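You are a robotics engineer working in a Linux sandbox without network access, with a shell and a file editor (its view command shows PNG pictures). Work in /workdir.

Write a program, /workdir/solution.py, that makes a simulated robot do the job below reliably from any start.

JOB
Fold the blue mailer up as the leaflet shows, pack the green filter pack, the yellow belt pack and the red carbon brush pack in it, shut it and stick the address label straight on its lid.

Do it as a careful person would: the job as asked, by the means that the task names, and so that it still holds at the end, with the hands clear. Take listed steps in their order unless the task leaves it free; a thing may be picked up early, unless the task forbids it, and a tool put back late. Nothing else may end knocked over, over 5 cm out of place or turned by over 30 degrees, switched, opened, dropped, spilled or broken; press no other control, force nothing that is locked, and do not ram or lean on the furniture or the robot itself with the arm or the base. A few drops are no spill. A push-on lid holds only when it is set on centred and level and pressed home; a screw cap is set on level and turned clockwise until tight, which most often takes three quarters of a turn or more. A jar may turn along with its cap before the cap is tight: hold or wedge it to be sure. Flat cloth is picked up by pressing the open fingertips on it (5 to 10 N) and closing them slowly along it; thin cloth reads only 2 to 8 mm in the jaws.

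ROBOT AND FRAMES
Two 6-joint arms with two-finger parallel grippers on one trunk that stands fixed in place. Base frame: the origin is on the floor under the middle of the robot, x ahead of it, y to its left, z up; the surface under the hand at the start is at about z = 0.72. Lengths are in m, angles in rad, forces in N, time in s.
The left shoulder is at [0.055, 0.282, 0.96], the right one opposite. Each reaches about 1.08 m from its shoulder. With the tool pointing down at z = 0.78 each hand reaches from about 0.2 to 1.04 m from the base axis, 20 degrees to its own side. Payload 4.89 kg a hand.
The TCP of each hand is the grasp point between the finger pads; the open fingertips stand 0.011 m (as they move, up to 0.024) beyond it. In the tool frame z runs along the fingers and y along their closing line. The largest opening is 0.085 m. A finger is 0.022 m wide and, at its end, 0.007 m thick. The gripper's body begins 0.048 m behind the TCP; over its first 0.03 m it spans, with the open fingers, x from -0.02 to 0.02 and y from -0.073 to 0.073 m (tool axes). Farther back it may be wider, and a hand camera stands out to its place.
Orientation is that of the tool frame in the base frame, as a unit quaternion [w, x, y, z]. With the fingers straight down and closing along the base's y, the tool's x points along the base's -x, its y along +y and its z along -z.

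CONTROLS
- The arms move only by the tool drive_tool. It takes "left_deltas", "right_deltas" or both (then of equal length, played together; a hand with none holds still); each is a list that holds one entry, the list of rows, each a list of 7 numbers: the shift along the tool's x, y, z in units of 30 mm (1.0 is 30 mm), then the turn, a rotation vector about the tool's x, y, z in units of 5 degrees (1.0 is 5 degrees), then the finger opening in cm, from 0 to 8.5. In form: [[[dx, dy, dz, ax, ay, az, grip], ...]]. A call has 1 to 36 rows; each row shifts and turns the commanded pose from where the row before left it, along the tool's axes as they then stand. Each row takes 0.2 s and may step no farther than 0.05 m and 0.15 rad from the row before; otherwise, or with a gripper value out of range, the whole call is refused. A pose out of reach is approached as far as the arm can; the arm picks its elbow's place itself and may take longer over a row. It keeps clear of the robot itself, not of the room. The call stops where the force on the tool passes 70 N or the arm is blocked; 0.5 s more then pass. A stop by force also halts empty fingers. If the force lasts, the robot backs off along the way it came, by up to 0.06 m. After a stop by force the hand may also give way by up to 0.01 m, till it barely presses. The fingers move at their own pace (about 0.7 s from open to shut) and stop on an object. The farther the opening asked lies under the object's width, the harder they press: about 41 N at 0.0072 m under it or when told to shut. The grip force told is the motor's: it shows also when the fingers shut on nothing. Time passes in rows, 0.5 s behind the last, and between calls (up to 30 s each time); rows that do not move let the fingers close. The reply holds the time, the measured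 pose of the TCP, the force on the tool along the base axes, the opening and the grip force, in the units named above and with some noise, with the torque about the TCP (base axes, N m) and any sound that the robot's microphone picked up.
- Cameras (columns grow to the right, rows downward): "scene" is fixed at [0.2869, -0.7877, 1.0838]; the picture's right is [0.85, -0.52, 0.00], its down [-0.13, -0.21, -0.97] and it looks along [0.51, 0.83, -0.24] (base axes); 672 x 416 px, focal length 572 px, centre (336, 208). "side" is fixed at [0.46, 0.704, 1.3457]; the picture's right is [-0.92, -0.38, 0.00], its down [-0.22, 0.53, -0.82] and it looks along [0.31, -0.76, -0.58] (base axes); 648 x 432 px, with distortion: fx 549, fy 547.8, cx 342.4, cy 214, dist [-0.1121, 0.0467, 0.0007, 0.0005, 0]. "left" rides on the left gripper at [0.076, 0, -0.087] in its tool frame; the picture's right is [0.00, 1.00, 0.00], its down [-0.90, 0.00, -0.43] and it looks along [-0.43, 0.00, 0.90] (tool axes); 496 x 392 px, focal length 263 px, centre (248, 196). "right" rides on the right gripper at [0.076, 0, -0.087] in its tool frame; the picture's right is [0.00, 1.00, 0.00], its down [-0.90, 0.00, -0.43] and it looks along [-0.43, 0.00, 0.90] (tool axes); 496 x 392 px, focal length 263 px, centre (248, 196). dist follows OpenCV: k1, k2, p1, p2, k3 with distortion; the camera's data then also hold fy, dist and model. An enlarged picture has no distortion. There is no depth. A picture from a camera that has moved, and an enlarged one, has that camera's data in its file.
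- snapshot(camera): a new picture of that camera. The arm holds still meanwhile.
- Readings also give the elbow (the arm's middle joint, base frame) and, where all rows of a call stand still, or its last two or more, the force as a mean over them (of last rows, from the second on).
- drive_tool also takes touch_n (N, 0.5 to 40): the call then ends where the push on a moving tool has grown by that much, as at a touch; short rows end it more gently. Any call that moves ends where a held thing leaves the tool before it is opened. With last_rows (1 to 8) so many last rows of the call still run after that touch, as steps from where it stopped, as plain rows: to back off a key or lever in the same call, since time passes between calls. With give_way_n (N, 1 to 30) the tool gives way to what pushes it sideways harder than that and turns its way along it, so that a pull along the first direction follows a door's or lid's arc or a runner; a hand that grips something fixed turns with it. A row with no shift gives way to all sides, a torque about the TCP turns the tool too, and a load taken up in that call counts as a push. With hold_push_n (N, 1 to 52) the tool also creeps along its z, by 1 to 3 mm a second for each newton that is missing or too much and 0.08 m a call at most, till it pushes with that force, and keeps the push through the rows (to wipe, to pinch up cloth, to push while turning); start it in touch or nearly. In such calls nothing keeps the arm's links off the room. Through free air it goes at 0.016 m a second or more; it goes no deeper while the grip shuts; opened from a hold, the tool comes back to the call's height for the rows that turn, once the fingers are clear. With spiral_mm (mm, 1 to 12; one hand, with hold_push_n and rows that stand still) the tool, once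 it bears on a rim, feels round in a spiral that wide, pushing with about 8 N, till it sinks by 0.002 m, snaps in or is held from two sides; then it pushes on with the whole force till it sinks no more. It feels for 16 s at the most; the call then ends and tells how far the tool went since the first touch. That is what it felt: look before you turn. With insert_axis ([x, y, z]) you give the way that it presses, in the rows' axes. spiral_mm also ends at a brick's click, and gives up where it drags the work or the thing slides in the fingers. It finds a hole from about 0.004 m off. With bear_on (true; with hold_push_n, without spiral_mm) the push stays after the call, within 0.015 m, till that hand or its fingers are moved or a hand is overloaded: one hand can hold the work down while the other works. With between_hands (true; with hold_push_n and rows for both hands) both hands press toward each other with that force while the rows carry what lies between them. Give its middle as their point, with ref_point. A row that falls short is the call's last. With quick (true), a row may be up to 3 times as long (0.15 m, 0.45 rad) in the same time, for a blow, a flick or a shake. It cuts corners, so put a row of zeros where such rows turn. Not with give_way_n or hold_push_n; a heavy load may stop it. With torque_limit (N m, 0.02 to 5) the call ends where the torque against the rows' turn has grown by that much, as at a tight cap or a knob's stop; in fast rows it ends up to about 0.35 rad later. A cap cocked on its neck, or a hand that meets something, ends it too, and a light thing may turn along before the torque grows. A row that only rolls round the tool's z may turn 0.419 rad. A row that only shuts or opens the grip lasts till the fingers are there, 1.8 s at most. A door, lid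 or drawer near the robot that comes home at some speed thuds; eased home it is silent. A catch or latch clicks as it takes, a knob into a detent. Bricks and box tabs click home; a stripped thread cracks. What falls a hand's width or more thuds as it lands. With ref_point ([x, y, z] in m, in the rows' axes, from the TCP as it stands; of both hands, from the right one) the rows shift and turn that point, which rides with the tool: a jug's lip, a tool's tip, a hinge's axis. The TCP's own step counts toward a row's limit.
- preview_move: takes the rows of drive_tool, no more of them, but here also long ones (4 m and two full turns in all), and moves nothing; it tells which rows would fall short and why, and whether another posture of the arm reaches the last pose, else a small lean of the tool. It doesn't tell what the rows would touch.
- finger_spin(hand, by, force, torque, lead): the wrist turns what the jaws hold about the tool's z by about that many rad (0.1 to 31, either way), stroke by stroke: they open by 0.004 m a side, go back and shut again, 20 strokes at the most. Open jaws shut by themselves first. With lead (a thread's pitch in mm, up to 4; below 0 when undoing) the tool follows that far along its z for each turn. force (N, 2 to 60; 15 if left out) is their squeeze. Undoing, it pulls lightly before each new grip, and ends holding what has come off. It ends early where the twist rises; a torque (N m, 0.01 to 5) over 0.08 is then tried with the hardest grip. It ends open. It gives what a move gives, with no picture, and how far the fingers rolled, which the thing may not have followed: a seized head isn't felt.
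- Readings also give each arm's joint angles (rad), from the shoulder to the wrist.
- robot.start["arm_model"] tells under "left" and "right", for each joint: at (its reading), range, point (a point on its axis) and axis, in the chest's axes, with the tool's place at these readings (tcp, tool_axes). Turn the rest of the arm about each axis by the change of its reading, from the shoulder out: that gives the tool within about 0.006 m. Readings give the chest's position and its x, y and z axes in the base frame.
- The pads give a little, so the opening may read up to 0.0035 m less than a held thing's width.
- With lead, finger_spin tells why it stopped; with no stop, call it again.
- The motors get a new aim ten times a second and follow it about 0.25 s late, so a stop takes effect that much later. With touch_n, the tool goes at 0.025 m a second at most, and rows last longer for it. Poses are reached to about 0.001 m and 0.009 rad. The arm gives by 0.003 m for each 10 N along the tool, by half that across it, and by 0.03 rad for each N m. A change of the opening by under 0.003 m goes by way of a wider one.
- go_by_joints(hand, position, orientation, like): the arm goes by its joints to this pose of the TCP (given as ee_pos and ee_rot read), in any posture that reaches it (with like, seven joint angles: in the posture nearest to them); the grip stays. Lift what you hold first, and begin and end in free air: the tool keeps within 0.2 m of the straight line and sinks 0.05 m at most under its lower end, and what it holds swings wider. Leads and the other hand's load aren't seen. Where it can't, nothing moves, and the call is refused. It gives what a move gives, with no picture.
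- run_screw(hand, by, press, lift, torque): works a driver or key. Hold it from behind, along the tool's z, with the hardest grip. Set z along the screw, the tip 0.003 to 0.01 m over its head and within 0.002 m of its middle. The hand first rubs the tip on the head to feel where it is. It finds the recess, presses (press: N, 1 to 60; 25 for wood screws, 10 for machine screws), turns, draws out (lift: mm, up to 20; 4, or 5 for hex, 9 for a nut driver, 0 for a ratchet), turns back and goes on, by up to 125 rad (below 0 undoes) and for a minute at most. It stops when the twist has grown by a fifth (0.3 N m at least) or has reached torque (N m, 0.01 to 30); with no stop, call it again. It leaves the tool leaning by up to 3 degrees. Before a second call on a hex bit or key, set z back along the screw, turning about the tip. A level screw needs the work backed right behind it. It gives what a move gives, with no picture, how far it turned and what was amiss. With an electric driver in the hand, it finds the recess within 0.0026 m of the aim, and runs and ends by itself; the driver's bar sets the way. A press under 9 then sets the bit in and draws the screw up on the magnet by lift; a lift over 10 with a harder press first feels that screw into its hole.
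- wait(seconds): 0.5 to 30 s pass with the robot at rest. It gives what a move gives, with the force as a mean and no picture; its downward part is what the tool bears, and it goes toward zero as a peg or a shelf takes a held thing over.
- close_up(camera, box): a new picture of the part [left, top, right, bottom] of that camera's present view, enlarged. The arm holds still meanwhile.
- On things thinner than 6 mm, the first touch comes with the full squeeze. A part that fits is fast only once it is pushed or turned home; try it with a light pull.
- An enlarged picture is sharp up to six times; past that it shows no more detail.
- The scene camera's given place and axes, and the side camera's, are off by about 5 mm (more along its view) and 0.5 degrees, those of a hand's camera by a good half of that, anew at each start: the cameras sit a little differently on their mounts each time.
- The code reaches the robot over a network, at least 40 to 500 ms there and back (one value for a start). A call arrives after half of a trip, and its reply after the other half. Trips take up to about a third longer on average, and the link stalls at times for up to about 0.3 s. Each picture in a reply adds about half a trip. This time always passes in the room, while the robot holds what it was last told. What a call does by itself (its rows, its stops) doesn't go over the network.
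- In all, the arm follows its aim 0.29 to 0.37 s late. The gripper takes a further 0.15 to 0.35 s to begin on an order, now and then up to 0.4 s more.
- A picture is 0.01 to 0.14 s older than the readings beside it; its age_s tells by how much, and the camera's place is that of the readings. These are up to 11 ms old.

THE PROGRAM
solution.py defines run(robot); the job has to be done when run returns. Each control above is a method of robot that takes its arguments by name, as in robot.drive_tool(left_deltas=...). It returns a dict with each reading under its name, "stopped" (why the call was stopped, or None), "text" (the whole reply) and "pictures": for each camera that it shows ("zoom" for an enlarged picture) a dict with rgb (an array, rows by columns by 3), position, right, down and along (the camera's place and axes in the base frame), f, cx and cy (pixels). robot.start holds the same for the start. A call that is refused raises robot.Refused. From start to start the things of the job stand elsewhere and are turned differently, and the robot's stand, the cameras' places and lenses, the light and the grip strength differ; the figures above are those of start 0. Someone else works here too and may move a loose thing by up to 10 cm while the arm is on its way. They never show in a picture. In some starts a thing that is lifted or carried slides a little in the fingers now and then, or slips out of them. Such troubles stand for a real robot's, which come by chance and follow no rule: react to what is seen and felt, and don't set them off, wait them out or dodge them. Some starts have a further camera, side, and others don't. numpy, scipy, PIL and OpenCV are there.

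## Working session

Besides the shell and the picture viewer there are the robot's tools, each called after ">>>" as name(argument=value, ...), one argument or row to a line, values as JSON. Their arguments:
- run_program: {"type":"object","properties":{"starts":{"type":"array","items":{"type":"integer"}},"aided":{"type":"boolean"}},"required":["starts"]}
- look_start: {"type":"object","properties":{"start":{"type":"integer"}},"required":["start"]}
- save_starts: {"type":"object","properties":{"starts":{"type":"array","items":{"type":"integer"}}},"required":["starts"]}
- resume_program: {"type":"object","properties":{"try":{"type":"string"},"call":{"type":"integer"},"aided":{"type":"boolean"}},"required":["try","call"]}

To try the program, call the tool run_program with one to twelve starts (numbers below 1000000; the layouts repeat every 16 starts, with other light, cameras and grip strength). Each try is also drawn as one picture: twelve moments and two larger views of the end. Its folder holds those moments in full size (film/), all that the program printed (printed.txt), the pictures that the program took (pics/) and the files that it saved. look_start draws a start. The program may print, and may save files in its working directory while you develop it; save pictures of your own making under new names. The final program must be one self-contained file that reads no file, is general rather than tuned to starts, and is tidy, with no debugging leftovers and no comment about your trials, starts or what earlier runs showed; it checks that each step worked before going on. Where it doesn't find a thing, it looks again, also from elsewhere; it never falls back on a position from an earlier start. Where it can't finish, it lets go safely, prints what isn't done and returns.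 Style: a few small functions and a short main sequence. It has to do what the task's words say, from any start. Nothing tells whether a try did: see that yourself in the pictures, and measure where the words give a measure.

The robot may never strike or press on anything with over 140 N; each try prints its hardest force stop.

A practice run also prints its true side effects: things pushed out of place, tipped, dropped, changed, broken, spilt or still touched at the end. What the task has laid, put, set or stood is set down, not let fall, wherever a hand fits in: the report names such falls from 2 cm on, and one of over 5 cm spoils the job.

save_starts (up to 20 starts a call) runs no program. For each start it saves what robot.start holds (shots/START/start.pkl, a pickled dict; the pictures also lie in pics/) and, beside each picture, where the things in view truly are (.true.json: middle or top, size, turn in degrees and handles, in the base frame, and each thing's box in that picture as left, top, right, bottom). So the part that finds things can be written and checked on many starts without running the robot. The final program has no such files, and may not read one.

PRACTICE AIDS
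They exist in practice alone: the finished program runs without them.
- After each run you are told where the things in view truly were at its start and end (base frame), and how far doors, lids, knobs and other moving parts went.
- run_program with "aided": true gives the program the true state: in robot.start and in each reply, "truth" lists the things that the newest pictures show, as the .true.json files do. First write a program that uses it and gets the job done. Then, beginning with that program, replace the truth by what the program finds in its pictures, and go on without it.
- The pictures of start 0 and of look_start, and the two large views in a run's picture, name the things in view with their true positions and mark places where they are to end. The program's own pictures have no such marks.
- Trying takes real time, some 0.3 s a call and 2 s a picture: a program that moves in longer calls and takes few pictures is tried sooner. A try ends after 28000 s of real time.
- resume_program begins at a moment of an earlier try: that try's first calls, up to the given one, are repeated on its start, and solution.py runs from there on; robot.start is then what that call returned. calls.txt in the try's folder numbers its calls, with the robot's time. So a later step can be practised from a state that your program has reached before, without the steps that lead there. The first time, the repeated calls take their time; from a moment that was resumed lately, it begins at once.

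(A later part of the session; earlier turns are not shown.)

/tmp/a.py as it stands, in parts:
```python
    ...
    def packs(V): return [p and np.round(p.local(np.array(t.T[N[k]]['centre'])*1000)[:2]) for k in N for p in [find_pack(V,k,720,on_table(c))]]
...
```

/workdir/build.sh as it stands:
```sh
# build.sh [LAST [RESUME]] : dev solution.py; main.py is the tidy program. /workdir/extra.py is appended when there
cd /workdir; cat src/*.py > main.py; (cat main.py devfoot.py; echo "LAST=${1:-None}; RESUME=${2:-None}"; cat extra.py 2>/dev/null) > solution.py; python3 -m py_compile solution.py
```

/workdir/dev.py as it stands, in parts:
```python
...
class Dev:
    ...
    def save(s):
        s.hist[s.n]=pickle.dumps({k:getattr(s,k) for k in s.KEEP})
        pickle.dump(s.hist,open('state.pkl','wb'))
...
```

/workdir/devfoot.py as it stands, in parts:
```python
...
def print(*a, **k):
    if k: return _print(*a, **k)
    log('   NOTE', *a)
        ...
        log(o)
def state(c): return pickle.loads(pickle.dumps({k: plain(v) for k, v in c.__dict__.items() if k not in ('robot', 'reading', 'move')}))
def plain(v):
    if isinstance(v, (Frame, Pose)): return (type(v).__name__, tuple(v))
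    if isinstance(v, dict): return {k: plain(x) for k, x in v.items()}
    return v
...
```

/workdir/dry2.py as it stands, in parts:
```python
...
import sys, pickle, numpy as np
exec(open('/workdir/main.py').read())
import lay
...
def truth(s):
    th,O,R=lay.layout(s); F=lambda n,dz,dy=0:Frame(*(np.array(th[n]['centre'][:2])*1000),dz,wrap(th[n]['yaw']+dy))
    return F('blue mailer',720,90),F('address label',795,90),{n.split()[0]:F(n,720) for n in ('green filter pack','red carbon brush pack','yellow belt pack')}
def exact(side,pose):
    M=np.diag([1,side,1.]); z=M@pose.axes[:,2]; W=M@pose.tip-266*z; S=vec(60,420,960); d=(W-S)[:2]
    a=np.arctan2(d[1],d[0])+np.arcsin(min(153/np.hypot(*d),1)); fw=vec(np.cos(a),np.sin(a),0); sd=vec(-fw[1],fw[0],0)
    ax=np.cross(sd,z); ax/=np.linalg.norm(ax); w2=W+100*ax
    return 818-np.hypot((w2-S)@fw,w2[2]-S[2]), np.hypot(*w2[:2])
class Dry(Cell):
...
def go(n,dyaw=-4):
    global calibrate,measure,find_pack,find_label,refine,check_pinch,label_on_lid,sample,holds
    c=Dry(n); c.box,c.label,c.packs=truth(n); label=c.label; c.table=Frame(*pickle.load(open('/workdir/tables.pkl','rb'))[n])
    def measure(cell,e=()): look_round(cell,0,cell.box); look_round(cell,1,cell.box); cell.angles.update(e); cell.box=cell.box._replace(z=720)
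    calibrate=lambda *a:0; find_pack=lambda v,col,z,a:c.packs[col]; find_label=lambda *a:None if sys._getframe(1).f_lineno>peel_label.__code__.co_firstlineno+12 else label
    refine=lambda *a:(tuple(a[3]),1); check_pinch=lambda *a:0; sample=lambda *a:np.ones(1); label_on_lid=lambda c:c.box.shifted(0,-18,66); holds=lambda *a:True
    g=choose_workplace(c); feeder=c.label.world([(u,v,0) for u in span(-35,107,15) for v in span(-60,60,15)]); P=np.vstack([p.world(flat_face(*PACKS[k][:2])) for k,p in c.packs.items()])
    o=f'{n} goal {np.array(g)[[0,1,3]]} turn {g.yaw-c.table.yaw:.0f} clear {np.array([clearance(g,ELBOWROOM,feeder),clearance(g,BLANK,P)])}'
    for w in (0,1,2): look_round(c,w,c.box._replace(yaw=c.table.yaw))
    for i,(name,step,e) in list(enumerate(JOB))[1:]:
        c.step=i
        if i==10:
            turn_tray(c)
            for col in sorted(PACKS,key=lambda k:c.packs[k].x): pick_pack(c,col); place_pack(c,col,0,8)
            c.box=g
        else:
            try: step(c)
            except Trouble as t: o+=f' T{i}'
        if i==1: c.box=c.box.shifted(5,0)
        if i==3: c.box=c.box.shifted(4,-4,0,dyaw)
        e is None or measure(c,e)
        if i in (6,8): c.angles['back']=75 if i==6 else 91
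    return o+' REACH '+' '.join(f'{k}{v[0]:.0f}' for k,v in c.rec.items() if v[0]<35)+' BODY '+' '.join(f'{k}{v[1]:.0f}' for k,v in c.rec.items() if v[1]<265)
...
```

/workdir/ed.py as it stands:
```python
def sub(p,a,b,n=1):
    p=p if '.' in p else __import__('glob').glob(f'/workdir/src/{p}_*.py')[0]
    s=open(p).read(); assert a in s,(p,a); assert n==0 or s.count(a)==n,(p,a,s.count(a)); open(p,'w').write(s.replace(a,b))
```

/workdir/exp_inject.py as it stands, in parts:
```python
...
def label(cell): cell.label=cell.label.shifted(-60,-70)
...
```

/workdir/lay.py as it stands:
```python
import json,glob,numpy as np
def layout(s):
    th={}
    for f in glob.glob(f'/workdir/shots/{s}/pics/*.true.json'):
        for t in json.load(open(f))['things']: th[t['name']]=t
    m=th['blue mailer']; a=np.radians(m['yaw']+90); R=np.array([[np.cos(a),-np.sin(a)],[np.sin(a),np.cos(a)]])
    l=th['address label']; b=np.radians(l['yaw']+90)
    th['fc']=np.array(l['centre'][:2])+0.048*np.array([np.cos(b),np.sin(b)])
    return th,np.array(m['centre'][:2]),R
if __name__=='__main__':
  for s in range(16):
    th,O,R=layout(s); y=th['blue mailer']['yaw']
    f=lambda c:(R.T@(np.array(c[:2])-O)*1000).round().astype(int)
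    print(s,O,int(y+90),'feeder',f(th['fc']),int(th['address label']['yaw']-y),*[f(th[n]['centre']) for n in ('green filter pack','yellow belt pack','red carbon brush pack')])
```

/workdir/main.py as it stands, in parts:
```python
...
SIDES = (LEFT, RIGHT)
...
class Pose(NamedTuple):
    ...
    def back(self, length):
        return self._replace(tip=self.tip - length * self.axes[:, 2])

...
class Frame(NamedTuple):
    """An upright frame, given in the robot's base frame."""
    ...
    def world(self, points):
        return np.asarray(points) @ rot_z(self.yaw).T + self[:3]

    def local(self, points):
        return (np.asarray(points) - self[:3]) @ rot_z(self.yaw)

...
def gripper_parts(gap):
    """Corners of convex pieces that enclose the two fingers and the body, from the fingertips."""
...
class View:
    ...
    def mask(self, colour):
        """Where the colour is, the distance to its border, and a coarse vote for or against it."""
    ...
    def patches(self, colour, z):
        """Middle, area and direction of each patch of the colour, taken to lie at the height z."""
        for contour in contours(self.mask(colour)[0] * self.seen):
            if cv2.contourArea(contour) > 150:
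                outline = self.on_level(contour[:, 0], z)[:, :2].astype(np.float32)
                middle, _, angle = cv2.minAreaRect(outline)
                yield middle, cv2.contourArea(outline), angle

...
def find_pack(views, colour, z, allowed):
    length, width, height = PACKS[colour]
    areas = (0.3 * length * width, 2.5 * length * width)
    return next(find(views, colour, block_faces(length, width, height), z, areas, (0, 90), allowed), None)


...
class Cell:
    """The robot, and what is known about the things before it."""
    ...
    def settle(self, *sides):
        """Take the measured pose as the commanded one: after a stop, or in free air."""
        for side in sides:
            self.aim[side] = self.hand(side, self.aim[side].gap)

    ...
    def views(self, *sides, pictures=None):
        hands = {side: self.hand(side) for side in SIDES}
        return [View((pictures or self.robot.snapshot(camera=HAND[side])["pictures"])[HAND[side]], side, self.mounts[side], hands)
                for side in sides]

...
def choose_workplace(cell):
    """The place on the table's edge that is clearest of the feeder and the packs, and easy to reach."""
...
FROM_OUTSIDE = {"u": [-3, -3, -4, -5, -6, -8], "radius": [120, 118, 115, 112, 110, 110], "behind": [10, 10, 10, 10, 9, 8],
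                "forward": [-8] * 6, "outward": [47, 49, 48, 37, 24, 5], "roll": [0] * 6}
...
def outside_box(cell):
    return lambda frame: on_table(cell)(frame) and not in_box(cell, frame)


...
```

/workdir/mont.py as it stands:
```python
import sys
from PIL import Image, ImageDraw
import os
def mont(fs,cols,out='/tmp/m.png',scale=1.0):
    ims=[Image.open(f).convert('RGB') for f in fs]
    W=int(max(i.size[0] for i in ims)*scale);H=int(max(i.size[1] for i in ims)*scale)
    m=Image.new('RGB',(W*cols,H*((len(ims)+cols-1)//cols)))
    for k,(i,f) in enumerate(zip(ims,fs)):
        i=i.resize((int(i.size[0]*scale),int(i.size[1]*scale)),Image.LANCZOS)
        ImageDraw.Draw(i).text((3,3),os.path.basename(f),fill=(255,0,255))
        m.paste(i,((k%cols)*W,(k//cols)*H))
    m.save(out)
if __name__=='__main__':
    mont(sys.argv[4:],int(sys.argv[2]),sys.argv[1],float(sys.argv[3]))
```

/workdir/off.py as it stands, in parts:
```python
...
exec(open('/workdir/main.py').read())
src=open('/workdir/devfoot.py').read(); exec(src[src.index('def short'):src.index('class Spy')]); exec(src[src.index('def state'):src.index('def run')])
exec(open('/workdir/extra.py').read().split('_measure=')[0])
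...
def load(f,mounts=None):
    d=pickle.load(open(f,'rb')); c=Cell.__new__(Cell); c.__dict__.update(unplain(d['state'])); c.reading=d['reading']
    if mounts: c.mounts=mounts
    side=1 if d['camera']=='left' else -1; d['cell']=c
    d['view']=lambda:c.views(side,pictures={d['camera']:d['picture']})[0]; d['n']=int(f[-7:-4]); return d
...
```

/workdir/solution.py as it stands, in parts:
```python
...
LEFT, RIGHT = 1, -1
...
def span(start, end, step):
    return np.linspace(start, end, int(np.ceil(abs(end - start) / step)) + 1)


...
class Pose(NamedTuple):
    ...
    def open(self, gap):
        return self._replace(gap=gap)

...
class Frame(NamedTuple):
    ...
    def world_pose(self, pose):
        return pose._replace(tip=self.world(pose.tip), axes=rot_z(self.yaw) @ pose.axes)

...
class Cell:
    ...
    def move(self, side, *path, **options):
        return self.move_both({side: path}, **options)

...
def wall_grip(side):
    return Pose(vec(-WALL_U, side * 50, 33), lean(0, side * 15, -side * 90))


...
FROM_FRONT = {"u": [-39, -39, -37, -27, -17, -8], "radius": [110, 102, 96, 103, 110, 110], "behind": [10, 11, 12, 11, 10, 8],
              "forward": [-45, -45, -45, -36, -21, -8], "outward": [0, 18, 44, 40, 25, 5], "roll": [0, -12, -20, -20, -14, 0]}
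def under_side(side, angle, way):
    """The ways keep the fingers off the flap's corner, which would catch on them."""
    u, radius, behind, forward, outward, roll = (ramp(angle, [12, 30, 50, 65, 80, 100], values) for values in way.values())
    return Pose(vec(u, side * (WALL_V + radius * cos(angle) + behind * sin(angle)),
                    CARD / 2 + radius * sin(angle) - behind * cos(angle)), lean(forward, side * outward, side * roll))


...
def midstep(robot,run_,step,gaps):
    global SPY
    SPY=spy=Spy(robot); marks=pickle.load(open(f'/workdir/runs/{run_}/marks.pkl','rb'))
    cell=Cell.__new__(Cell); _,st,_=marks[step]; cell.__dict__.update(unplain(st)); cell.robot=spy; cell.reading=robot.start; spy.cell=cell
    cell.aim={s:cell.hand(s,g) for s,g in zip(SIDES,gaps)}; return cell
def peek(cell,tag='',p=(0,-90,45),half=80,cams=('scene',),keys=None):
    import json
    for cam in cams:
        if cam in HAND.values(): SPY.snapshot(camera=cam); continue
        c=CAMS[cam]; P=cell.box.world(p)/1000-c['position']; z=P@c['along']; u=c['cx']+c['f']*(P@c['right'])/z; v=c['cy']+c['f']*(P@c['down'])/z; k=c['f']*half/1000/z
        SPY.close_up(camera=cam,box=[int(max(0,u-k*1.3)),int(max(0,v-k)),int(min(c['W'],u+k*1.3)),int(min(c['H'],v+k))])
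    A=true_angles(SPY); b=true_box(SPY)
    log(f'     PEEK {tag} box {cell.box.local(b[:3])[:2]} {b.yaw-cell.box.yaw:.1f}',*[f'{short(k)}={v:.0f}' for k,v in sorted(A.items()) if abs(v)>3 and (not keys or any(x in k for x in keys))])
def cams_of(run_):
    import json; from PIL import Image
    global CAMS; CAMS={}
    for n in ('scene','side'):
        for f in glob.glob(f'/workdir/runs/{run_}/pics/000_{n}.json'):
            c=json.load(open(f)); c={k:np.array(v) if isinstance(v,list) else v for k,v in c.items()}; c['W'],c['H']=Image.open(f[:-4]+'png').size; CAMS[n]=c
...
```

```bash
cd /workdir && for n in 174 175; do sed -n '/STEP 7 /,/NOTE/p' runs/095_start$n/log.txt | cut -c1-200; done; sed -n '/STEP 7 /,/latch/p' runs/095_start173/log.txt | cut -c1-200;  sed -n '/STEP 8 /,/NOTE/p' runs/095_start175/log.txt | cut -c1-200; sed -n '/INJECT/,/#25[0-9]/p' runs/095_start187/log.txt | cut -c1-200
```

```text
STEP 7 lock the right wall (call 123)
#124 t=292 lock_side>grip_wall:756 L[-52.4  49.4  32.3] F[ 0.2 -0.4  0.9] g2.9
#125 t=297 lock_side>push_lid:874 R[ 49.8 -60.3 208.4] F[-0.7  0.8  0.1] g0.0
#126 t=300 lock_side>push_lid:875 R[   2.6 -188.1  249.5] F[-0.1  0.2 -0.8] g0.0
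#127 t=301 lock_side>roll_side:914 R[ -92.3 -209.2   95.7] F[-0.5  0.6 -0.5] g0.0
#128 t=304 roll_side>tilt:782 L[-52.5  55.8  41. ] F[ 0.4 -0.3  1.1] g2.9
#129 t=306 lock_side>roll_side:916 R[ -39.2 -207.5   15.3] F[ 0.5  0.2 -0.6] g0.0
#130 t=308 roll_side>tilt:782 L[-51.8  49.8  34. ] F[0.1 0.7 0.9] g3.2
#131 t=313 lock_side>roll_side:918 L[-47.5  50.6  38.6] F[9.7 0.5 8.5] g8.1 R[ -9.3 -88.8 110.2] F[-7.1 -4.4 -0.2] g0.0
   NOTE Trouble: the front wall is not in the fingers
STEP 7 lock the right wall (call 123)
#124 t=303 lock_side>grip_wall:756 L[-52.7  50.3  33.3] F[0.4 0.6 0.3] g2.7
#125 t=308 lock_side>push_lid:874 R[ 50.7 -60.2 207.5] F[-0.6  0.3 -0.8] g0.2
#126 t=310 lock_side>push_lid:875 R[  -1.3 -189.7  251.6] F[-0.7  0.2  0. ] g0.2
#127 t=312 lock_side>roll_side:914 R[ -95.4 -207.4   95.2] F[-0.3 -0.1  0.7] g0.2
#128 t=315 roll_side>tilt:782 L[-52.4  57.2  40.9] F[-0.2 -0.9  2. ] g2.7
#129 t=317 lock_side>roll_side:916 R[ -39.3 -208.    14.9] F[0.8 1.2 0.5] g0.2
#130 t=319 roll_side>tilt:782 L[-52.2  50.8  33.8] F[ 0.6 -0.1  2.1] g3.3
#131 t=324 lock_side>roll_side:918 L[-49.5  51.4  36.1] F[ 7.9 -0.7  7. ] g9.2 R[-10.7 -89.3 111.5] F[-6.1 -2.3  0.2] g0.2
   NOTE Trouble: the front wall is not in the fingers
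STEP 7 lock the right wall (call 123)
#124 t=298 lock_side>grip_wall:756 L[-53.6  49.5  33.2] F[-0.   0.6  0. ] g3.2
#125 t=302 lock_side>push_lid:874 R[ 49.5 -60.  207.7] F[ 0.5  0.  -0.1] g0.0
#126 t=305 lock_side>push_lid:875 R[  -1.7 -190.5  250.6] F[0.1 0.9 0.1] g0.0
#127 t=307 lock_side>roll_side:914 R[ -95.  -208.7   95.7] F[ 0.5  0.2 -0.2] g0.0
#128 t=309 roll_side>tilt:782 L[-53.4  55.7  41.8] F[-0.1 -0.9  0.8] g3.2
#129 t=312 lock_side>roll_side:916 R[ -40.3 -208.3   14.6] F[ 0.3  0.5 -0.4] g0.0
#130 t=314 roll_side>tilt:782 L[-53.   49.2  33.8] F[ 0.  -0.5  1. ] g3.2
#131 t=318 lock_side>roll_side:918 R[ -9.3 -87.6 111.7] F[-1.3 -0.7  0.2] g0.0
#132 t=323 lock_side>roll_side:920 R[ -7.7 -77.5  67.6] F[-1.4  1.   1.9] g49.6
#133 t=328 lock_side>latch_side:961 R[ -7.8 -93.8  36.1] F[-1.1  3.8  1. ] g17.1
STEP 8 lock the left wall (call 168)
#169 t=428 lock_side>grip_wall:756 R[-54.8 -48.5  34.5] F[-0.3 -0.1  0.5] g2.7
#170 t=433 lock_side>push_lid:874 L[ 51.   60.2 206.9] F[ 0.7 -0.  -0.1] g0.0
#171 t=436 lock_side>push_lid:875 L[ -1.  192.8 249.8] F[ 0.2 -0.4 -0.5] g0.0
#172 t=439 lock_side>roll_side:914 L[-13.9 282.2  77.6] F[-0.3 -0.  -0.3] g0.0
#173 t=441 roll_side>tilt:782 R[-54.4 -55.6  41.8] F[ 0.1 -0.1  2.6] g2.6
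#174 t=445 lock_side>roll_side:916 L[ -2.6 218.8  15.5] F[ 0.  -0.1  0.1] g0.0
#175 t=447 roll_side>tilt:782 R[-54.9 -50.2  34.3] F[ 1.8 -0.4  4.6] g2.6
#176 t=451 lock_side>roll_side:918 L[ -7.3  88.6 111.2] F[0.4 1.2 0.4] g0.0
#177 t=456 lock_side>roll_side:920 L[-6.2 78.5 67. ] F[0.7 0.4 1.7] g50.9
#178 t=461 lock_side>latch_side:961 L[-7.1 92.9 35.4] F[-0.7 -8.3  0.1] g18.5 R[-55.4 -47.1  34.6] F[1.1 7.9 3.8] g3.2
#179 t=464 latch_side>pinch_side:940 L[-7.  94.4 36. ] F[ 0.2 -7.4  1.4] g14.4 R[-55.4 -47.5  34.4] F[1.2 7.5 2.3] g3.2
#180 t=468 latch_side>pinch_side:940 L[-6.5 95.2 36.4] F[-1.2 -4.7  2.7] g12.2 R[-55.3 -47.8  34.1] F[0.7 6.7 3.3] g2.7
#181 t=472 latch_side>pinch_side:940 L[-6.3 95.1 36.5] F[-1.9 -2.4  3.2] g11.3 R[-55.4 -48.2  34.1] F[0.9 5.1 3.2] g2.7
#182 t=475 latch_side>pinch_side:940 L[-6.7 95.3 36.6] F[-1.7 -4.6  4.7] g11.7 R[-55.4 -47.9  34.1] F[0.  7.  2.4] g3.4
#183 t=478 latch_side>pinch_side:940 L[-6.7 95.2 36.8] F[-1.4 -4.5  5. ] g12.1
#184 t=482 latch_side>pinch_side:940 L[-6.4 95.3 36.8] F[-2.  -5.   3.1] g11.6 R[-55.3 -47.9  34.1] F[0.6 6.7 3.3] g3.4
   NOTE Trouble: the side wall does not fold flat
   NOTE INJECT pick_pack
#204 t=482 locate_pack>travel:1036 L[-213.3  343.8  147.7] F[ 0.9 -0.5 -1.1] g85.0
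#206 t=485 pick_pack>travel:1036 L[-170.5  251.4  101.1] F[ 0.5  0.2 -1.1] g70.1
#207 t=487 h>pick_pack:1083 L[-169.5  254.6   45.9] F[-0.2  0.2 -0.1] g70.1
#209 t=489 h>pick_pack:1087 L[-171.8  255.6    9.7] F[-0.8 -0.4 -0.2] g70.1
#210 t=492 h>pick_pack:1088 L[-172.5  255.9   10.5] F[ 0.4  0.1 -0.3] g50.0
#211 t=493 h>pick_pack:1090 L[-173.   259.    98.8] F[ 1.  -0.   0.8] g50.0
#212 t=497 place_pack>travel:1036 L[ -4.5 -17.5 102.1] F[-0.5 -0.1  0.4] g50.0
#213 t=498 fill_tray>place_pack:1103 L[  4.6 -19.2  30.5] F[-0.4  0.3 -1. ] g50.0
#214 t=500 fill_tray>place_pack:1104 L[  3.4 -20.6  18.6] F[ 0.8 -0.2  0. ] g50.0 stopped in row 6 (left hand): the force on the tool changed by as much as was asked; the commanded pose now li
#215 t=502 fill_tray>place_pack:1107 L[ -7.9 -20.2 107. ] F[-0.2  0.7  1.4] g55.0
#216 t=506 packs_inside>travel:1036 L[  1.6   1.7 168.5] F[0.1 0.2 0. ] g84.9
   packs g[  4.6 -21.    0.2]
#218 t=508 fill_tray>shove:1129 L[ 4.3 17.2 34.4] F[ 0.1  0.9 -0.3] g0.2
#219 t=510 fill_tray>shove:1130 L[ 3.3 16.9  5.6] F[-0.9 -0.6  0.1] g0.2
#220 t=513 fill_tray>shove:1131 L[-10.7  19.  106.1] F[-0.9 -0.5  0.3] g0.2
#221 t=515 measure>look_round:551 L[-37.  183.7 252.2] F[-0.5 -0.3  0.2] g84.8 R[ -41.1 -184.5  254.3] F[ 0.2  0.6 -0.4] g85.0
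#224 t=518 measure>look_round:551 L[ 17.5 168.8 251.2] F[-0.3  0.   0.4] g84.8 R[  20.3 -169.9  250.8] F[ 0.9 -0.3  0.3] g85.0
#227 t=522 measure>measure:623 L[-39.7 186.  254.7] F[-0.2  0.2 -0.4] g84.8 R[ -39.8 -182.6  254.8] F[ 0.9 -0.2 -0.3] g85.0
   measure 0.88 moved [ 0.4 -0.3] -0.0 z 719.9 F=89 B=92
#228 t=526 packs_inside>travel:1036 L[  1.3   0.3 170.5] F[-0.2 -0.6  0.4] g84.8
   packs g[  3.5 -56.   -0.7]
#230 t=530 locate_pack>travel:1036 L[-37.6 456.4 145.8] F[-0.3  0.1  0.2] g84.8
#232 t=533 pick_pack>travel:1036 L[ 12.9 441.6 100.4] F[ 0.5 -0.5  0.1] g62.3
#233 t=534 h>pick_pack:1083 L[ 14.1 441.4  45.2] F[-0.3 -0.5  0.9] g62.3
#235 t=537 h>pick_pack:1087 L[ 11.8 441.7   9.2] F[ 0.2  0.2 -0.3] g62.3
#236 t=539 h>pick_pack:1088 L[ 12.  442.5   9.8] F[ 0.2 -1.  -0.1] g41.1
#237 t=541 h>pick_pack:1090 L[ 10.7 440.5  97.9] F[ 0.9  1.2 -0.2] g41.1
#238 t=543 place_pack>travel:1036 L[ -4.8 282.6  97.3] F[-0.2 -0.4 -1.3] g36.5 heard: thud stopped in row 9 (left hand): the held thing left the tool; the commanded pose is now the measured one
#239 t=545 place_pack>travel:1036 L[-4.1 25.8 97.5] F[-0.4 -0.6 -1. ] g33.5
#240 t=549 packs_inside>travel:1036 L[  1.2  -0.3 165.6] F[ 0.5 -0.5  0. ] g84.9
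   packs g[  4.  -56.5  -0.5]
#242 t=553 locate_pack>travel:1036 L[-37.3 451.5 152.2] F[-0.9 -0.5 -1.3] g84.9
#244 t=556 pick_pack>travel:1036 L[  9.  395.1 100.9] F[-0.9  0.3  0.1] g61.8
#245 t=557 h>pick_pack:1083 L[  5.5 394.5  41.5] F[0.1 0.6 0. ] g61.8
#247 t=559 pick_pack>rise:729 L[  8.2 394.  110.7] F[ 0.4 -0.5 -0.2] g61.8
#248 t=561 locate_pack>travel:1036 L[-42.  406.6 148.2] F[0.7 0.5 0.1] g85.0
#250 t=564 pick_pack>travel:1036 L[  6.3 395.4  98.5] F[-0.3  0.2  0.7] g62.1
```

```bash
cd /workdir && python3 - <<'E'
from ed import sub
sub('c','''            if stop:
                self.settle(*paths)
                if "as much as was asked" in stop:
                    return False
                if "left the tool" in stop:
                    done -= 1
                elif "out of reach" not in stop or "would meet" in stop:
''','''            if "left the tool" in stop:  # this stop also slackens a hand that holds the work down
                paths = {side: paths[side][done - 1:] if side in paths else [self.aim[side]] for side in SIDES}
                self.settle(*SIDES)
                continue
            if stop:
                self.settle(*paths)
                if "as much as was asked" in stop:
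                    return False
                if "out of reach" not in stop or "would meet" in stop:
''')
E
sed -n '/^#250 /,/^#27[0-9]/p' runs/095_start187/log.txt | cut -c1-150 | head -14; sed -n '/^#337 /,+3p' runs/095_start187/log.txt | cut -c1-150
echo; grep -H "left the tool" runs/08[3489]_*/log.txt runs/09[25]_*/log.txt | sed -E 's/runs\///; s/\/log.txt//; s/ t=[0-9]+//' | awk '{print $2}' | sed 's/:.*//' | sort | uniq -c
grep -H "NOTE Trouble" runs/08[3489]_*/log.txt runs/09[25]_*/log.txt | sed -E 's/runs\///; s/\/log.txt: +NOTE Trouble//' | cut -c1-110 | uniq -c
for R in runs/08[89]_* runs/09[25]_*; do echo $(basename $R) $(sed -n '/STEP 7 /,/STEP 8 /p' $R/log.txt | grep -E "lock_side>roll_side" | sed -n '2p;3p' | sed -E 's/^#[0-9]+ t=[0-9]+ [^ ]+//' | cut -c1-100); done
```

```text
#250 t=564 pick_pack>travel:1036 L[  6.3 395.4  98.5] F[-0.3  0.2  0.7] g62.1
#251 t=565 h>pick_pack:1083 L[  6.4 397.1  44.3] F[-1.   0.4  0.2] g62.1
#253 t=567 pick_pack>rise:729 L[  7.4 398.2 114.4] F[-0.1 -0.3  0.2] g62.1
#254 t=569 locate_pack>travel:1036 L[-40.1 408.5 150.5] F[-1.1  0.3  0.4] g85.0
#256 t=572 pick_pack>travel:1036 L[  6.9 394.4  98. ] F[-0.5 -0.2  0.2] g61.9
#257 t=574 h>pick_pack:1083 L[  8.8 397.4  43.4] F[ 0.7 -0.5 -0.4] g61.9
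#259 t=576 h>pick_pack:1087 L[  6.9 396.8   8.9] F[0.3 0.7 0.3] g61.9
#260 t=578 h>pick_pack:1088 L[  7.3 396.3   9.9] F[-0.6  0.2  0.2] g41.2
#261 t=580 h>pick_pack:1090 L[  7.2 397.4 102.2] F[ 0.5 -0.2  0.2] g41.2
#262 t=583 place_pack>travel:1036 L[-4.  26.4 97.2] F[-0.5 -0.1  0.1] g41.2
#263 t=585 fill_tray>place_pack:1103 L[ 3.4 23.4 32.8] F[-0.1  0.3 -0.6] g41.2
#264 t=587 fill_tray>place_pack:1104 L[ 1.8 23.3 12.7] F[-0.9  0.5 -0.8] g41.2
#265 t=589 fill_tray>place_pack:1107 L[-10.7  22.2 103.2] F[0.7 0.2 0.7] g47.1
#266 t=593 packs_inside>travel:1036 L[  0.4  -0.6 169.2] F[-0.1 -0.3  0.1] g85.0
#337 t=741 attempt>fold_wing:1214 L[ -4.2 103.2  62.3] F[-0.7  2.8 31.4] g64.7 R[  74.3 -172.2  137.1] F[-0.5 -0.4 -0.6] g0.0 right hand out of reach,
#338 t=748 attempt>fold_wing:1214 L[ -3.8 103.2  62.2] F[-1.8  1.7 30.8] g64.7 R[ 35.5 -54.8 117.8] F[-0.7 -1.1  0.7] g0.0
#339 t=751 attempt>fold_wing:1215 L[ -3.7 103.2  62.2] F[-1.8  2.3 29.9] g64.7 R[ -12.  -163.1  160.2] F[-0.1 -0.   0.3] g0.0
#340 t=755 fold_wing>release_brace:1198 L[-39.9 185.  253.3] F[-0.3 -0.  -0.2] g84.7

      2 attempt>fold_tuck
      1 attempt>fold_wing
      4 attempt>tuck_lid_in
     37 fold_back>rise
     38 fold_front>rise
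     16 lock_side>latch_side
      2 place_pack>travel
     40 raise_lid>rise
      3 083_start114: stopped in row 3 (left hand): the arm was blocked (forearm on something outside); the commanded 
      1 084_start118: the lid crease stands at 39 degrees
      1 084_start119: out of reach, approached as far as the arm can: row 16 (row 16: the arm would meet the robot's b
      2 084_start119: out of reach, approached as far as the arm can: row 9 (row 9: the arm would meet the robot's bod
      1 084_start120: the back crease stands at 0 degrees
      1 084_start120: the back crease stands at -0 degrees
      3 084_start120: a move was stopped again and again
      1 084_start125: the side wall's tabs have not clicked home
      1 084_start125: the side wall does not fold flat
      1 084_start125: the side wall's tabs have not clicked home
      1 089_start148: the right wing crease stands at 82 degrees
      1 089_start148: the lid crease stands at 30 degrees
      1 092_start161: the blank has been moved
      1 092_start169: the blank has been moved
      1 092_start169: the lid crease stands at 43 degrees
      1 092_start172: the blank has been moved
      1 092_start172: out of reach, approached as far as the arm can: row 15 (row 15: the arm would meet the robot's b
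      2 092_start172: out of reach, approached as far as the arm can: row 14 (row 14: the arm would meet the robot's b
      1 095_start174: the front wall is not in the fingers
      1 095_start174: the lid crease stands at 43 degrees
      1 095_start175: the front wall is not in the fingers
      1 095_start175: the side wall does not fold flat
088_start135 R[ -37.7 -207. 16.4] F[0.3 0.8 0.5] g0.2 R[ -9. -88.8 111.6] F[-0.2 -1.6 -0.7] g0.2
088_start136 R[ -39. -207.8 13.5] F[ 0.6 0.5 -1.2] g0.0 R[ -8.4 -87.5 111.2] F[-0.6 -1. 0.2] g0.0
088_start139 R[ -40.5 -209.4 16. ] F[ 0.2 1. -0.9] g0.0 R[ -8.4 -87.1 112.4] F[ 0.2 -1.7 -0.1] g0.0
088_start140 R[ -39.9 -209. 15.4] F[ 0.2 -0.8 0.8] g0.0 R[ -8.2 -88.9 111.6] F[-1. -2. 0.6] g0.0
088_start141 R[ -39.9 -208.9 14.8] F[-0.2 -0.1 0.4] g0.0 R[ -6.9 -88. 112. ] F[-1. 0.1 0.2] g0.0
088_start142 R[ -37.8 -207.4 15.1] F[-0.1 -0.1 0.5] g0.3 R[-10.2 -86.9 113.3] F[-0.3 -1.5 0.4] g0.3
088_start143 R[ -38.2 -208.2 14.9] F[ 0.2 -0. -0.1] g0.0 R[ -7.2 -86.1 111.1] F[-0.3 -1.6 -0.6] g0.0
088_start144 R[ -39.2 -209.2 15.5] F[ 1.1 0.4 -0.4] g0.0 R[ -8.4 -88.4 112.8] F[ 0. -1. 0.1] g0.0
089_start145 R[ -40. -205.7 12.5] F[-0.6 -0.5 0.2] g0.0 R[ -8.5 -84.7 110. ] F[-0.5 -1.6 1.1] g0.0
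089_start146 R[ -38.7 -207.8 13.7] F[-0.8 -0.2 0.4] g0.1 R[ -6.5 -89.3 108.6] F[-0.9 -1.5 0.1] g0.1
089_start147 R[ -38.5 -208.8 14.5] F[ 0.3 -0.3 0.3] g0.1 R[ -6.7 -88.8 111.4] F[-0.4 -1.4 -0.7] g0.1
089_start148 R[ -38.2 -206.9 15.8] F[-0.9 -0.9 0. ] g0.0 R[ -9.7 -86.6 113.7] F[ 0.3 -0.5 0.3] g0.0
089_start149 R[ -38.4 -208.4 16.1] F[ 0.4 -0.1 -0.6] g0.1 R[ -7.3 -88.6 110.4] F[-0.2 -1.4 -0.1] g0.1
089_start150 R[ -37.6 -207.5 14.7] F[-0.6 0.3 0.7] g0.1 R[ -7.7 -86.9 112. ] F[-1.3 -0.5 0. ] g0.1
089_start153 R[ -38. -209.5 15.2] F[-0.7 0.1 -0.6] g0.2 R[ -7.6 -88.4 112.2] F[-0.3 -2.2 -0.1] g0.2
089_start154 R[ -38.5 -208.3 15.5] F[0.5 0. 1.1] g0.0 R[ -6.8 -87.7 112.5] F[-0.1 -1.2 0.4] g0.0
092_start161 R[ -40. -208.1 15.4] F[-0.2 -0.6 -0.6] g0.0 R[ -6.2 -88.6 110.9] F[ 0. -0.7 0.9] g0.0
092_start169 R[ -38.2 -207.9 16.3] F[ 0.3 -0.4 0.5] g0.0 R[ -8.3 -87.1 112. ] F[ 0.3 -1. 0.3] g0.0
092_start172 R[ -39.6 -208.6 15.2] F[-0. -0.4 0.3] g0.0 R[ -7.3 -88.5 112. ] F[ 0.4 -0.5 0.2] g0.0
095_start173 R[ -40.3 -208.3 14.6] F[ 0.3 0.5 -0.4] g0.0 R[ -9.3 -87.6 111.7] F[-1.3 -0.7 0.2] g0.0
095_start174 R[ -39.2 -207.5 15.3] F[ 0.5 0.2 -0.6] g0.0 L[-47.5 50.6 38.6] F[9.7 0.5 8.5] g8.1 R[ -9.3 -88.8 110.2] F[-7.1 -4.4 -0.2] g0.0
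095_start175 R[ -39.3 -208. 14.9] F[0.8 1.2 0.5] g0.2 L[-49.5 51.4 36.1] F[ 7.9 -0.7 7. ] g9.2 R[-10.7 -89.3 111.5] F[-6.1 -2.3 0.2] g0.2
095_start176 R[ -38.9 -206.9 13.8] F[-0.1 -0.1 -0.3] g0.0 R[ -7.8 -87.2 111.8] F[-0.2 -1.9 0.5] g0.0
095_start177 R[ -39. -208.6 14.6] F[-0.5 -0.7 -0.7] g0.0 R[ -8.9 -88. 111.7] F[-0.3 -1. 0.8] g0.0
095_start178 R[ -39.3 -207.3 14.5] F[ 0.2 -0.6 -0.8] g0.1 R[ -7.7 -87.2 112. ] F[-0.3 -2. -0.5] g0.1
095_start187 R[ -38. -207.8 14.8] F[0.6 0.2 0. ] g0.0 R[ -6.8 -89.5 113.5] F[-0.9 -2.3 0.5] g0.0
095_start188 R[ -38.8 -208.1 14.1] F[-1. 0.6 -0.2] g0.1 L[-53.4 48.6 36.9] F[ 0.2 1.3 12.9] g2.8 R[ -7.6 -88.8 112.7] F[ 0.3 -1.4 1.1] g0.1
```

```bash
cd /workdir && python3 - <<'E'
import pickle, numpy as np
from PIL import Image
ims=[pickle.load(open(f'runs/095_start187/snap_{n}.pkl','rb'))['picture']['rgb'] for n in (234,243,246,258)]
Image.fromarray(np.hstack(ims)).resize((1488,294)).save('/tmp/m.png')
E
cat > exp.py <<'E'
cams_of('095_start174')
def run(robot):
    cell=midstep(robot,'095_start174',7,(0,0)); side=RIGHT
    raising = [under_side(side, angle, FROM_FRONT) for angle in span(12, 100, 5)]
    cell.aim[LEFT]=cell.box.world_pose(wall_grip(LEFT)); cell.aim[RIGHT]=cell.box.world_pose(raising[0])
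    pk=lambda tag: peek(cell,tag,p=(-20,-140,70),half=85,cams=('scene',),keys=('right',))
    pk('start')
    for a,b in ((0,5),(5,8),(8,11),(11,14),(14,19)):
        cell.move(side,*raising[a:b]); pk(str(b))
E
./build.sh; cat exp.py >> solution.py; python3 -m py_compile solution.py
```

```text
(no output)
```

View /tmp/m.png

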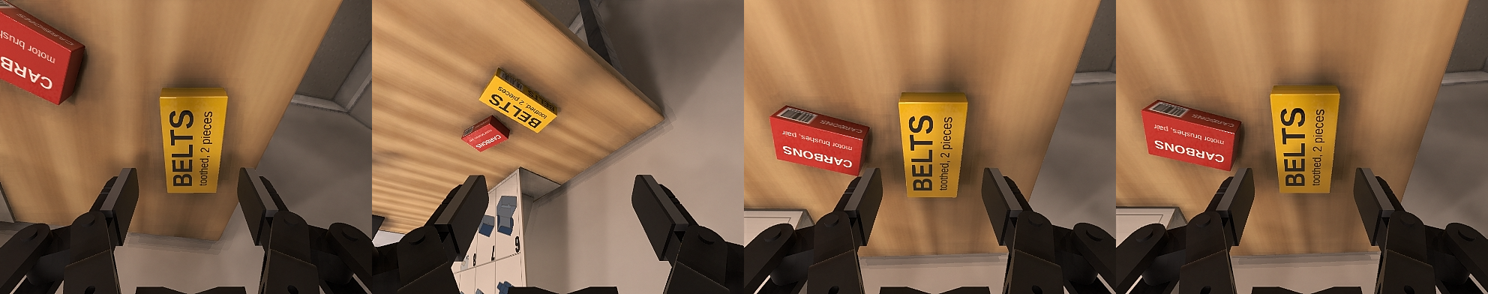

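>>> resume_program(
  try="095_start174",
  call=130,
  aided=true,
)

```text
start 174: the program ran to its end; ended at 317 s after 11 calls; force stops 0; side effects: spares mailer front is still touched; spares mailer right inner is still touched; picture: runs/096_start174/film.png
truly, at the start (base frame, m): blue mailer middle [0.732, 0.098, 0.721], turned -74.0 degrees; green filter pack middle [0.871, 0.426, 0.729], turned 87.0 degrees; blue mailer inside top [0.736, 0.099, 0.723], turned -74.0 degrees; yellow belt pack middle [0.669, 0.439, 0.728], turned -99.0 degrees; red carbon brush pack middle [0.819, 0.322, 0.729], turned 169.0 degrees; address label middle [0.771, -0.206, 0.795], turned -113.0 degrees; blue mailer left inner wall middle [0.678, 0.29, 0.721], turned to 0.0 degrees (shut 90.0, open 0.0); blue mailer left wall top middle [0.688, 0.257, 0.721], turned to 0.0 degrees (shut 90.0, open 0.0); blue mailer left outer wall middle [0.697, 0.224, 0.721], turned to -0.0 degrees (shut 90.0, open 0.0); blue mailer left back ear middle [0.781, 0.235, 0.721], turned to 0.0 degrees (shut 90.0, open 0.0); blue mailer right front ear middle [0.683, -0.038, 0.721], turned to -0.0 degrees (shut 90.0, open 0.0); blue mailer left front ear middle [0.62, 0.19, 0.721], turned to -0.0 degrees (shut 90.0, open 0.0); blue mailer left lid wing middle [0.865, 0.25, 0.721], turned to 0.0 degrees (shut 90.0, open 0.0); blue mailer front wall middle [0.65, 0.076, 0.721], turned to 0.0 degrees (shut 90.0, open 0.0); blue mailer right wall top middle [0.776, -0.06, 0.721], turned to 0.0 degrees (shut 90.0, open 0.0); blue mailer right inner wall middle [0.786, -0.093, 0.721], turned to 0.0 degrees (shut 90.0, open 0.0)
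truly, at the end (base frame, m): blue mailer middle [0.667, 0.17, 0.725], turned -86.0 degrees; green filter pack middle [0.871, 0.426, 0.729], turned 87.0 degrees; blue mailer inside top [0.671, 0.17, 0.726], turned -86.0 degrees; yellow belt pack middle [0.662, 0.447, 0.728], turned -107.0 degrees; red carbon brush pack middle [0.819, 0.322, 0.729], turned 169.0 degrees; address label middle [0.771, -0.206, 0.795], turned -113.0 degrees; blue mailer left front ear middle [0.631, 0.262, 0.758], turned to 90.4 degrees (shut 90.0, open 0.0); blue mailer front wall middle [0.614, 0.166, 0.759], turned to 87.1 degrees (shut 90.0, open 0.0); blue mailer right inner wall middle [0.679, 0.082, 0.824], turned to 6.8 degrees (shut 90.0, open 0.0); blue mailer right wall top middle [0.677, 0.073, 0.791], turned to 9.2 degrees (shut 90.0, open 0.0); blue mailer left back ear middle [0.696, 0.268, 0.755], turned to 87.6 degrees (shut 90.0, open 0.0); blue mailer right front ear middle [0.644, 0.074, 0.758], turned to 91.5 degrees (shut 90.0, open 0.0); blue mailer left outer wall middle [0.659, 0.299, 0.725], turned to 1.0 degrees (shut 90.0, open 0.0); blue mailer right outer wall middle [0.675, 0.072, 0.756], turned to 90.4 degrees (shut 90.0, open 0.0); blue mailer right lid wing middle [0.746, 0.064, 0.835], turned to 0.9 degrees (shut 90.0, open 0.0); blue mailer back wall middle [0.726, 0.173, 0.753], turned to 83.6 degrees (shut 90.0, open 0.0)
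truly, parts that move: blue mailer left inner wall turns from 90 (shut) to 0 (open) degrees: 0 at the start, 0 to 0 on the way, -0 at the end; blue mailer left wall top turns from 90 (shut) to 0 (open) degrees: 0 at the start, 0 to 1.1 on the way, 1.1 at the end; blue mailer left outer wall turns from 90 (shut) to 0 (open) degrees: -0 at the start, -0.1 to 8.3 on the way, 1 at the end; blue mailer left back ear turns from 90 (shut) to 0 (open) degrees: 0 at the start, -32.9 to 156.4 on the way, 87.6 at the end; blue mailer right front ear turns from 90 (shut) to 0 (open) degrees: -0 at the start, -33.6 to 162.9 on the way, 91.5 at the end; blue mailer left front ear turns from 90 (shut) to 0 (open) degrees: -0 at the start, -33.6 to 161.4 on the way, 90.4 at the end; blue mailer left lid wing turns from 90 (shut) to 0 (open) degrees: 0 at the start, 0 to 0 on the way, 0 at the end; blue mailer front wall turns from 90 (shut) to 0 (open) degrees: 0 at the start, 0 to 148.5 on the way, 87.1 at the end
```

```bash
cd /workdir && cut -c1-200 runs/096_start174/log.txt; python3 mont.py /tmp/m.png 3 0.7 runs/096_start174/pics/*zoom.png; cat > t_hov2.py <<'E'
import pickle,sys,numpy as np
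exec(open('/workdir/main.py').read()); exec(open('/workdir/devfoot.py').read().split('def plain')[0].split('def state')[0][:0]+"")
np.set_printoptions(precision=1,suppress=True)
def unplain(v):
    if isinstance(v, tuple) and len(v) == 2 and isinstance(v[0], str) and v[0] in ('Frame', 'Pose'): return globals()[v[0]](*v[1])
    if isinstance(v, dict): return {k: unplain(x) for k, x in v.items()}
    return v
def load(f):
    s=pickle.load(open(f,'rb')); c=Cell.__new__(Cell); c.__dict__.update(unplain(s['state'])); c.reading=s['reading']
    side=LEFT if s['camera']=='left' else RIGHT
    return c,c.views(side,pictures={s['camera']:s['picture']}),s
if __name__=='__main__':
  ims=[]
  for n in (234,246,252,258):
    c,v,s=load(f'runs/095_start187/snap_{n}.pkl'); p=find_pack(v,'yellow',c.box.z,outside_box(c))
    print(n,np.array(c.packs['yellow']),p and np.array(p),[(np.array(m),round(a)) for m,a,_ in v[0].patches('yellow',737)]); ims.append(v[0].mask('yellow')[0][::2,::2]*255)
  cv2.imwrite('/tmp/k.png',np.hstack(ims)[::2,::2])
E
python3 t_hov2.py
```

```text
     PEEK start box [ 2.5 -0.7] 0.8 RFE=92 RI=4 RO=13 RT=5
#2 t=310 <module>>run:1610 R[ -38.9 -190.7   46.1] F[-1.8 -0.1 -1. ] g0.1
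     PEEK 5 box [3.3 0.4] 1.5 RFE=92 RI=4 RO=30 RT=6
#4 t=312 <module>>run:1610 R[ -37.6 -175.2   63.8] F[-2.6 -0.7 -0.8] g0.1
     PEEK 8 box [4.3 0.6] 1.5 RFE=92 RI=4 RO=42 RT=5
#6 t=313 <module>>run:1610 L[-50.4  50.   35.8] F[ 3.5 -0.6  4.9] g3.6 R[ -29.3 -157.7   84.5] F[-3.3 -0.3 -1.2] g0.1
     PEEK 11 box [7.1 2.1] 3.7 RFE=92 RI=4 RO=55 RT=5
#8 t=315 <module>>run:1610 L[-49.9  50.2  36.5] F[4.4 1.  5.4] g4.9 R[ -20.1 -135.   104.5] F[-4.5 -0.8 -1.6] g0.1
     PEEK 14 box [9.5 5.5] 6.6 RFE=92 RI=4 RO=70 RT=5
#10 t=317 <module>>run:1610 L[-47.4  50.8  38.8] F[ 9.5 -0.5  8.6] g7.6 R[-10.3 -89.1 112.8] F[-8.2 -3.9  0.5] g0.1
     PEEK 19 box [16.2 13.7] 13.2 RFE=92 RI=7 RO=90 RT=9
234 [643.6 341.3 719.8  55.6] [643.1 341.  719.8  55.9] [(array([663., 371.]), 32), (array([641.9, 339.2]), 3081), (array([615.5, 301.9]), 64)]
246 [639.8 293.6 719.8  41.7] None [(array([677.7, 307.1]), 31), (array([627.5, 283.3]), 2346)]
252 [640.  294.4 719.8  41.7] None [(array([651.9, 308.2]), 65), (array([629.1, 284.6]), 2492)]
258 [640.7 293.8 719.8  41.6] [ 639.5  293.4  719.8 -138.3] [(array([633.2, 287.4]), 2713), (array([603.9, 262.2]), 82)]
```

View /tmp/m.png

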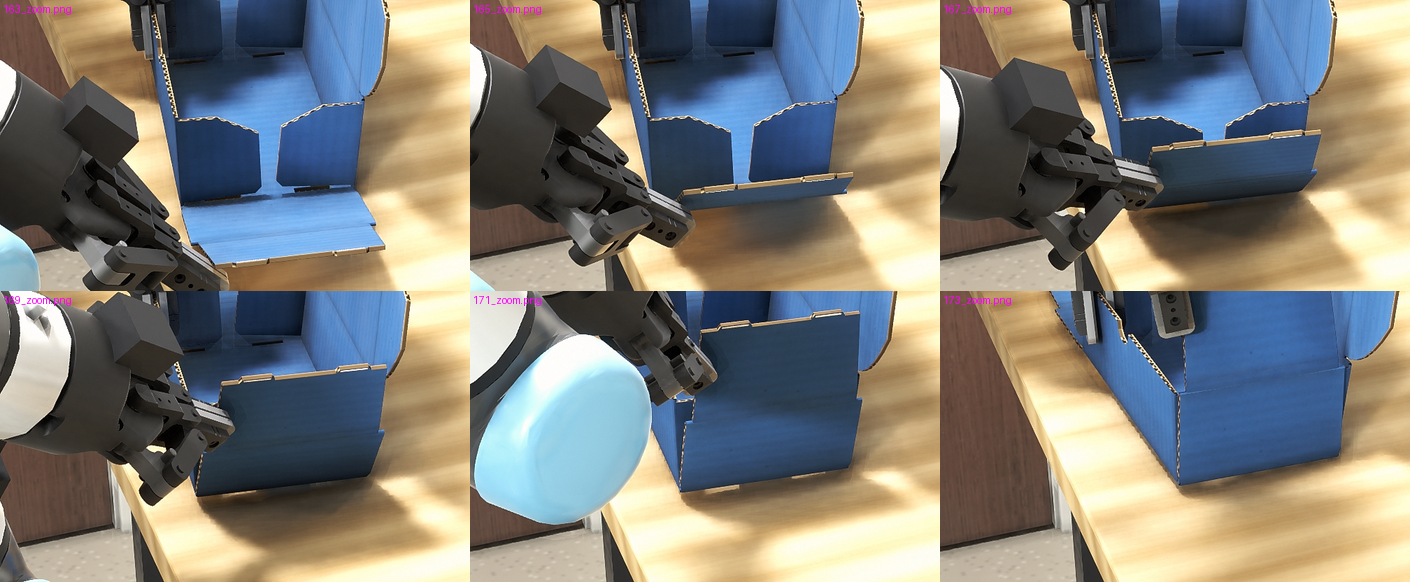

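```bash
cd /workdir; python3 - <<'E'
import sys; sys.argv=['x']
exec(open('/workdir/dry2.py').read().split("if __name__")[0])
for n in range(16):
    c=Dry(n); c.box,c.label,c.packs=truth(n); c.table=Frame(*pickle.load(open('/workdir/tables.pkl','rb'))[n])
    g=choose_workplace(c); F=g.local(c.label.world([(u,v,0) for u in span(-35,107,5) for v in span(-60,60,5)])); F[:,2]=0
    path=[under_side(RIGHT,a,FROM_OUTSIDE) for a in span(12,100,5)]; path=[path[0].back(90),path[0].back(45)]+path
    best=999
    for p in path:
        for part in gripper_parts(0):
            P=p.tip+part@p.axes.T
            Q=np.vstack([P[i]+(P[j]-P[i])*t for i in range(len(P)) for j in range(i) for t in np.linspace(0,1,9)]); Q=Q[Q[:,2]<85]
            if len(Q): best=min(best,np.hypot(Q[:,None,0]-F[None,:,0],Q[:,None,1]-F[None,:,1]).min())
    m=[exact(RIGHT,g.world_pose(p)) for p in path]
    print(n,'feeder u',F[:,0].min().round(),F[:,0].max().round(),'v',F[:,1].min().round(),F[:,1].max().round(),'clear',round(best),'reach',round(min(x[0] for x in m)),'body',round(min(x[1] for x in m)))
P=np.vstack([p.tip+part@p.axes.T for p in path for part in gripper_parts(0)]); P=P[P[:,2]<85]; print(P.min(0),P.max(0))
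E
```

```text
0 feeder u 123.0 307.0 v -398.0 -220.0 clear 83 reach 305 body 516
1 feeder u 158.0 325.0 v -314.0 -162.0 clear 118 reach 263 body 586
2 feeder u 98.0 250.0 v -436.0 -304.0 clear 67 reach 224 body 559
3 feeder u 223.0 372.0 v -381.0 -252.0 clear 186 reach 278 body 521
4 feeder u 205.0 364.0 v -441.0 -300.0 clear 179 reach 313 body 536
5 feeder u 140.0 325.0 v -384.0 -203.0 clear 100 reach 319 body 533
6 feeder u 151.0 326.0 v -352.0 -190.0 clear 121 reach 300 body 526
7 feeder u 47.0 213.0 v -432.0 -282.0 clear 7 reach 268 body 466
8 feeder u 219.0 380.0 v -370.0 -226.0 clear 182 reach 187 body 610
9 feeder u 161.0 327.0 v -397.0 -248.0 clear 121 reach 278 body 588
10 feeder u 256.0 424.0 v -391.0 -240.0 clear 219 reach 260 body 573
11 feeder u 91.0 235.0 v -425.0 -302.0 clear 50 reach 86 body 595
12 feeder u 177.0 340.0 v -307.0 -161.0 clear 137 reach 121 body 583
13 feeder u 146.0 310.0 v -311.0 -164.0 clear 106 reach 286 body 588
14 feeder u 109.0 281.0 v -431.0 -273.0 clear 82 reach 221 body 497
15 feeder u 88.0 240.0 v -429.0 -297.0 clear 56 reach 264 body 594
[-122. -379.    8.] [  40. -174.   85.]
```

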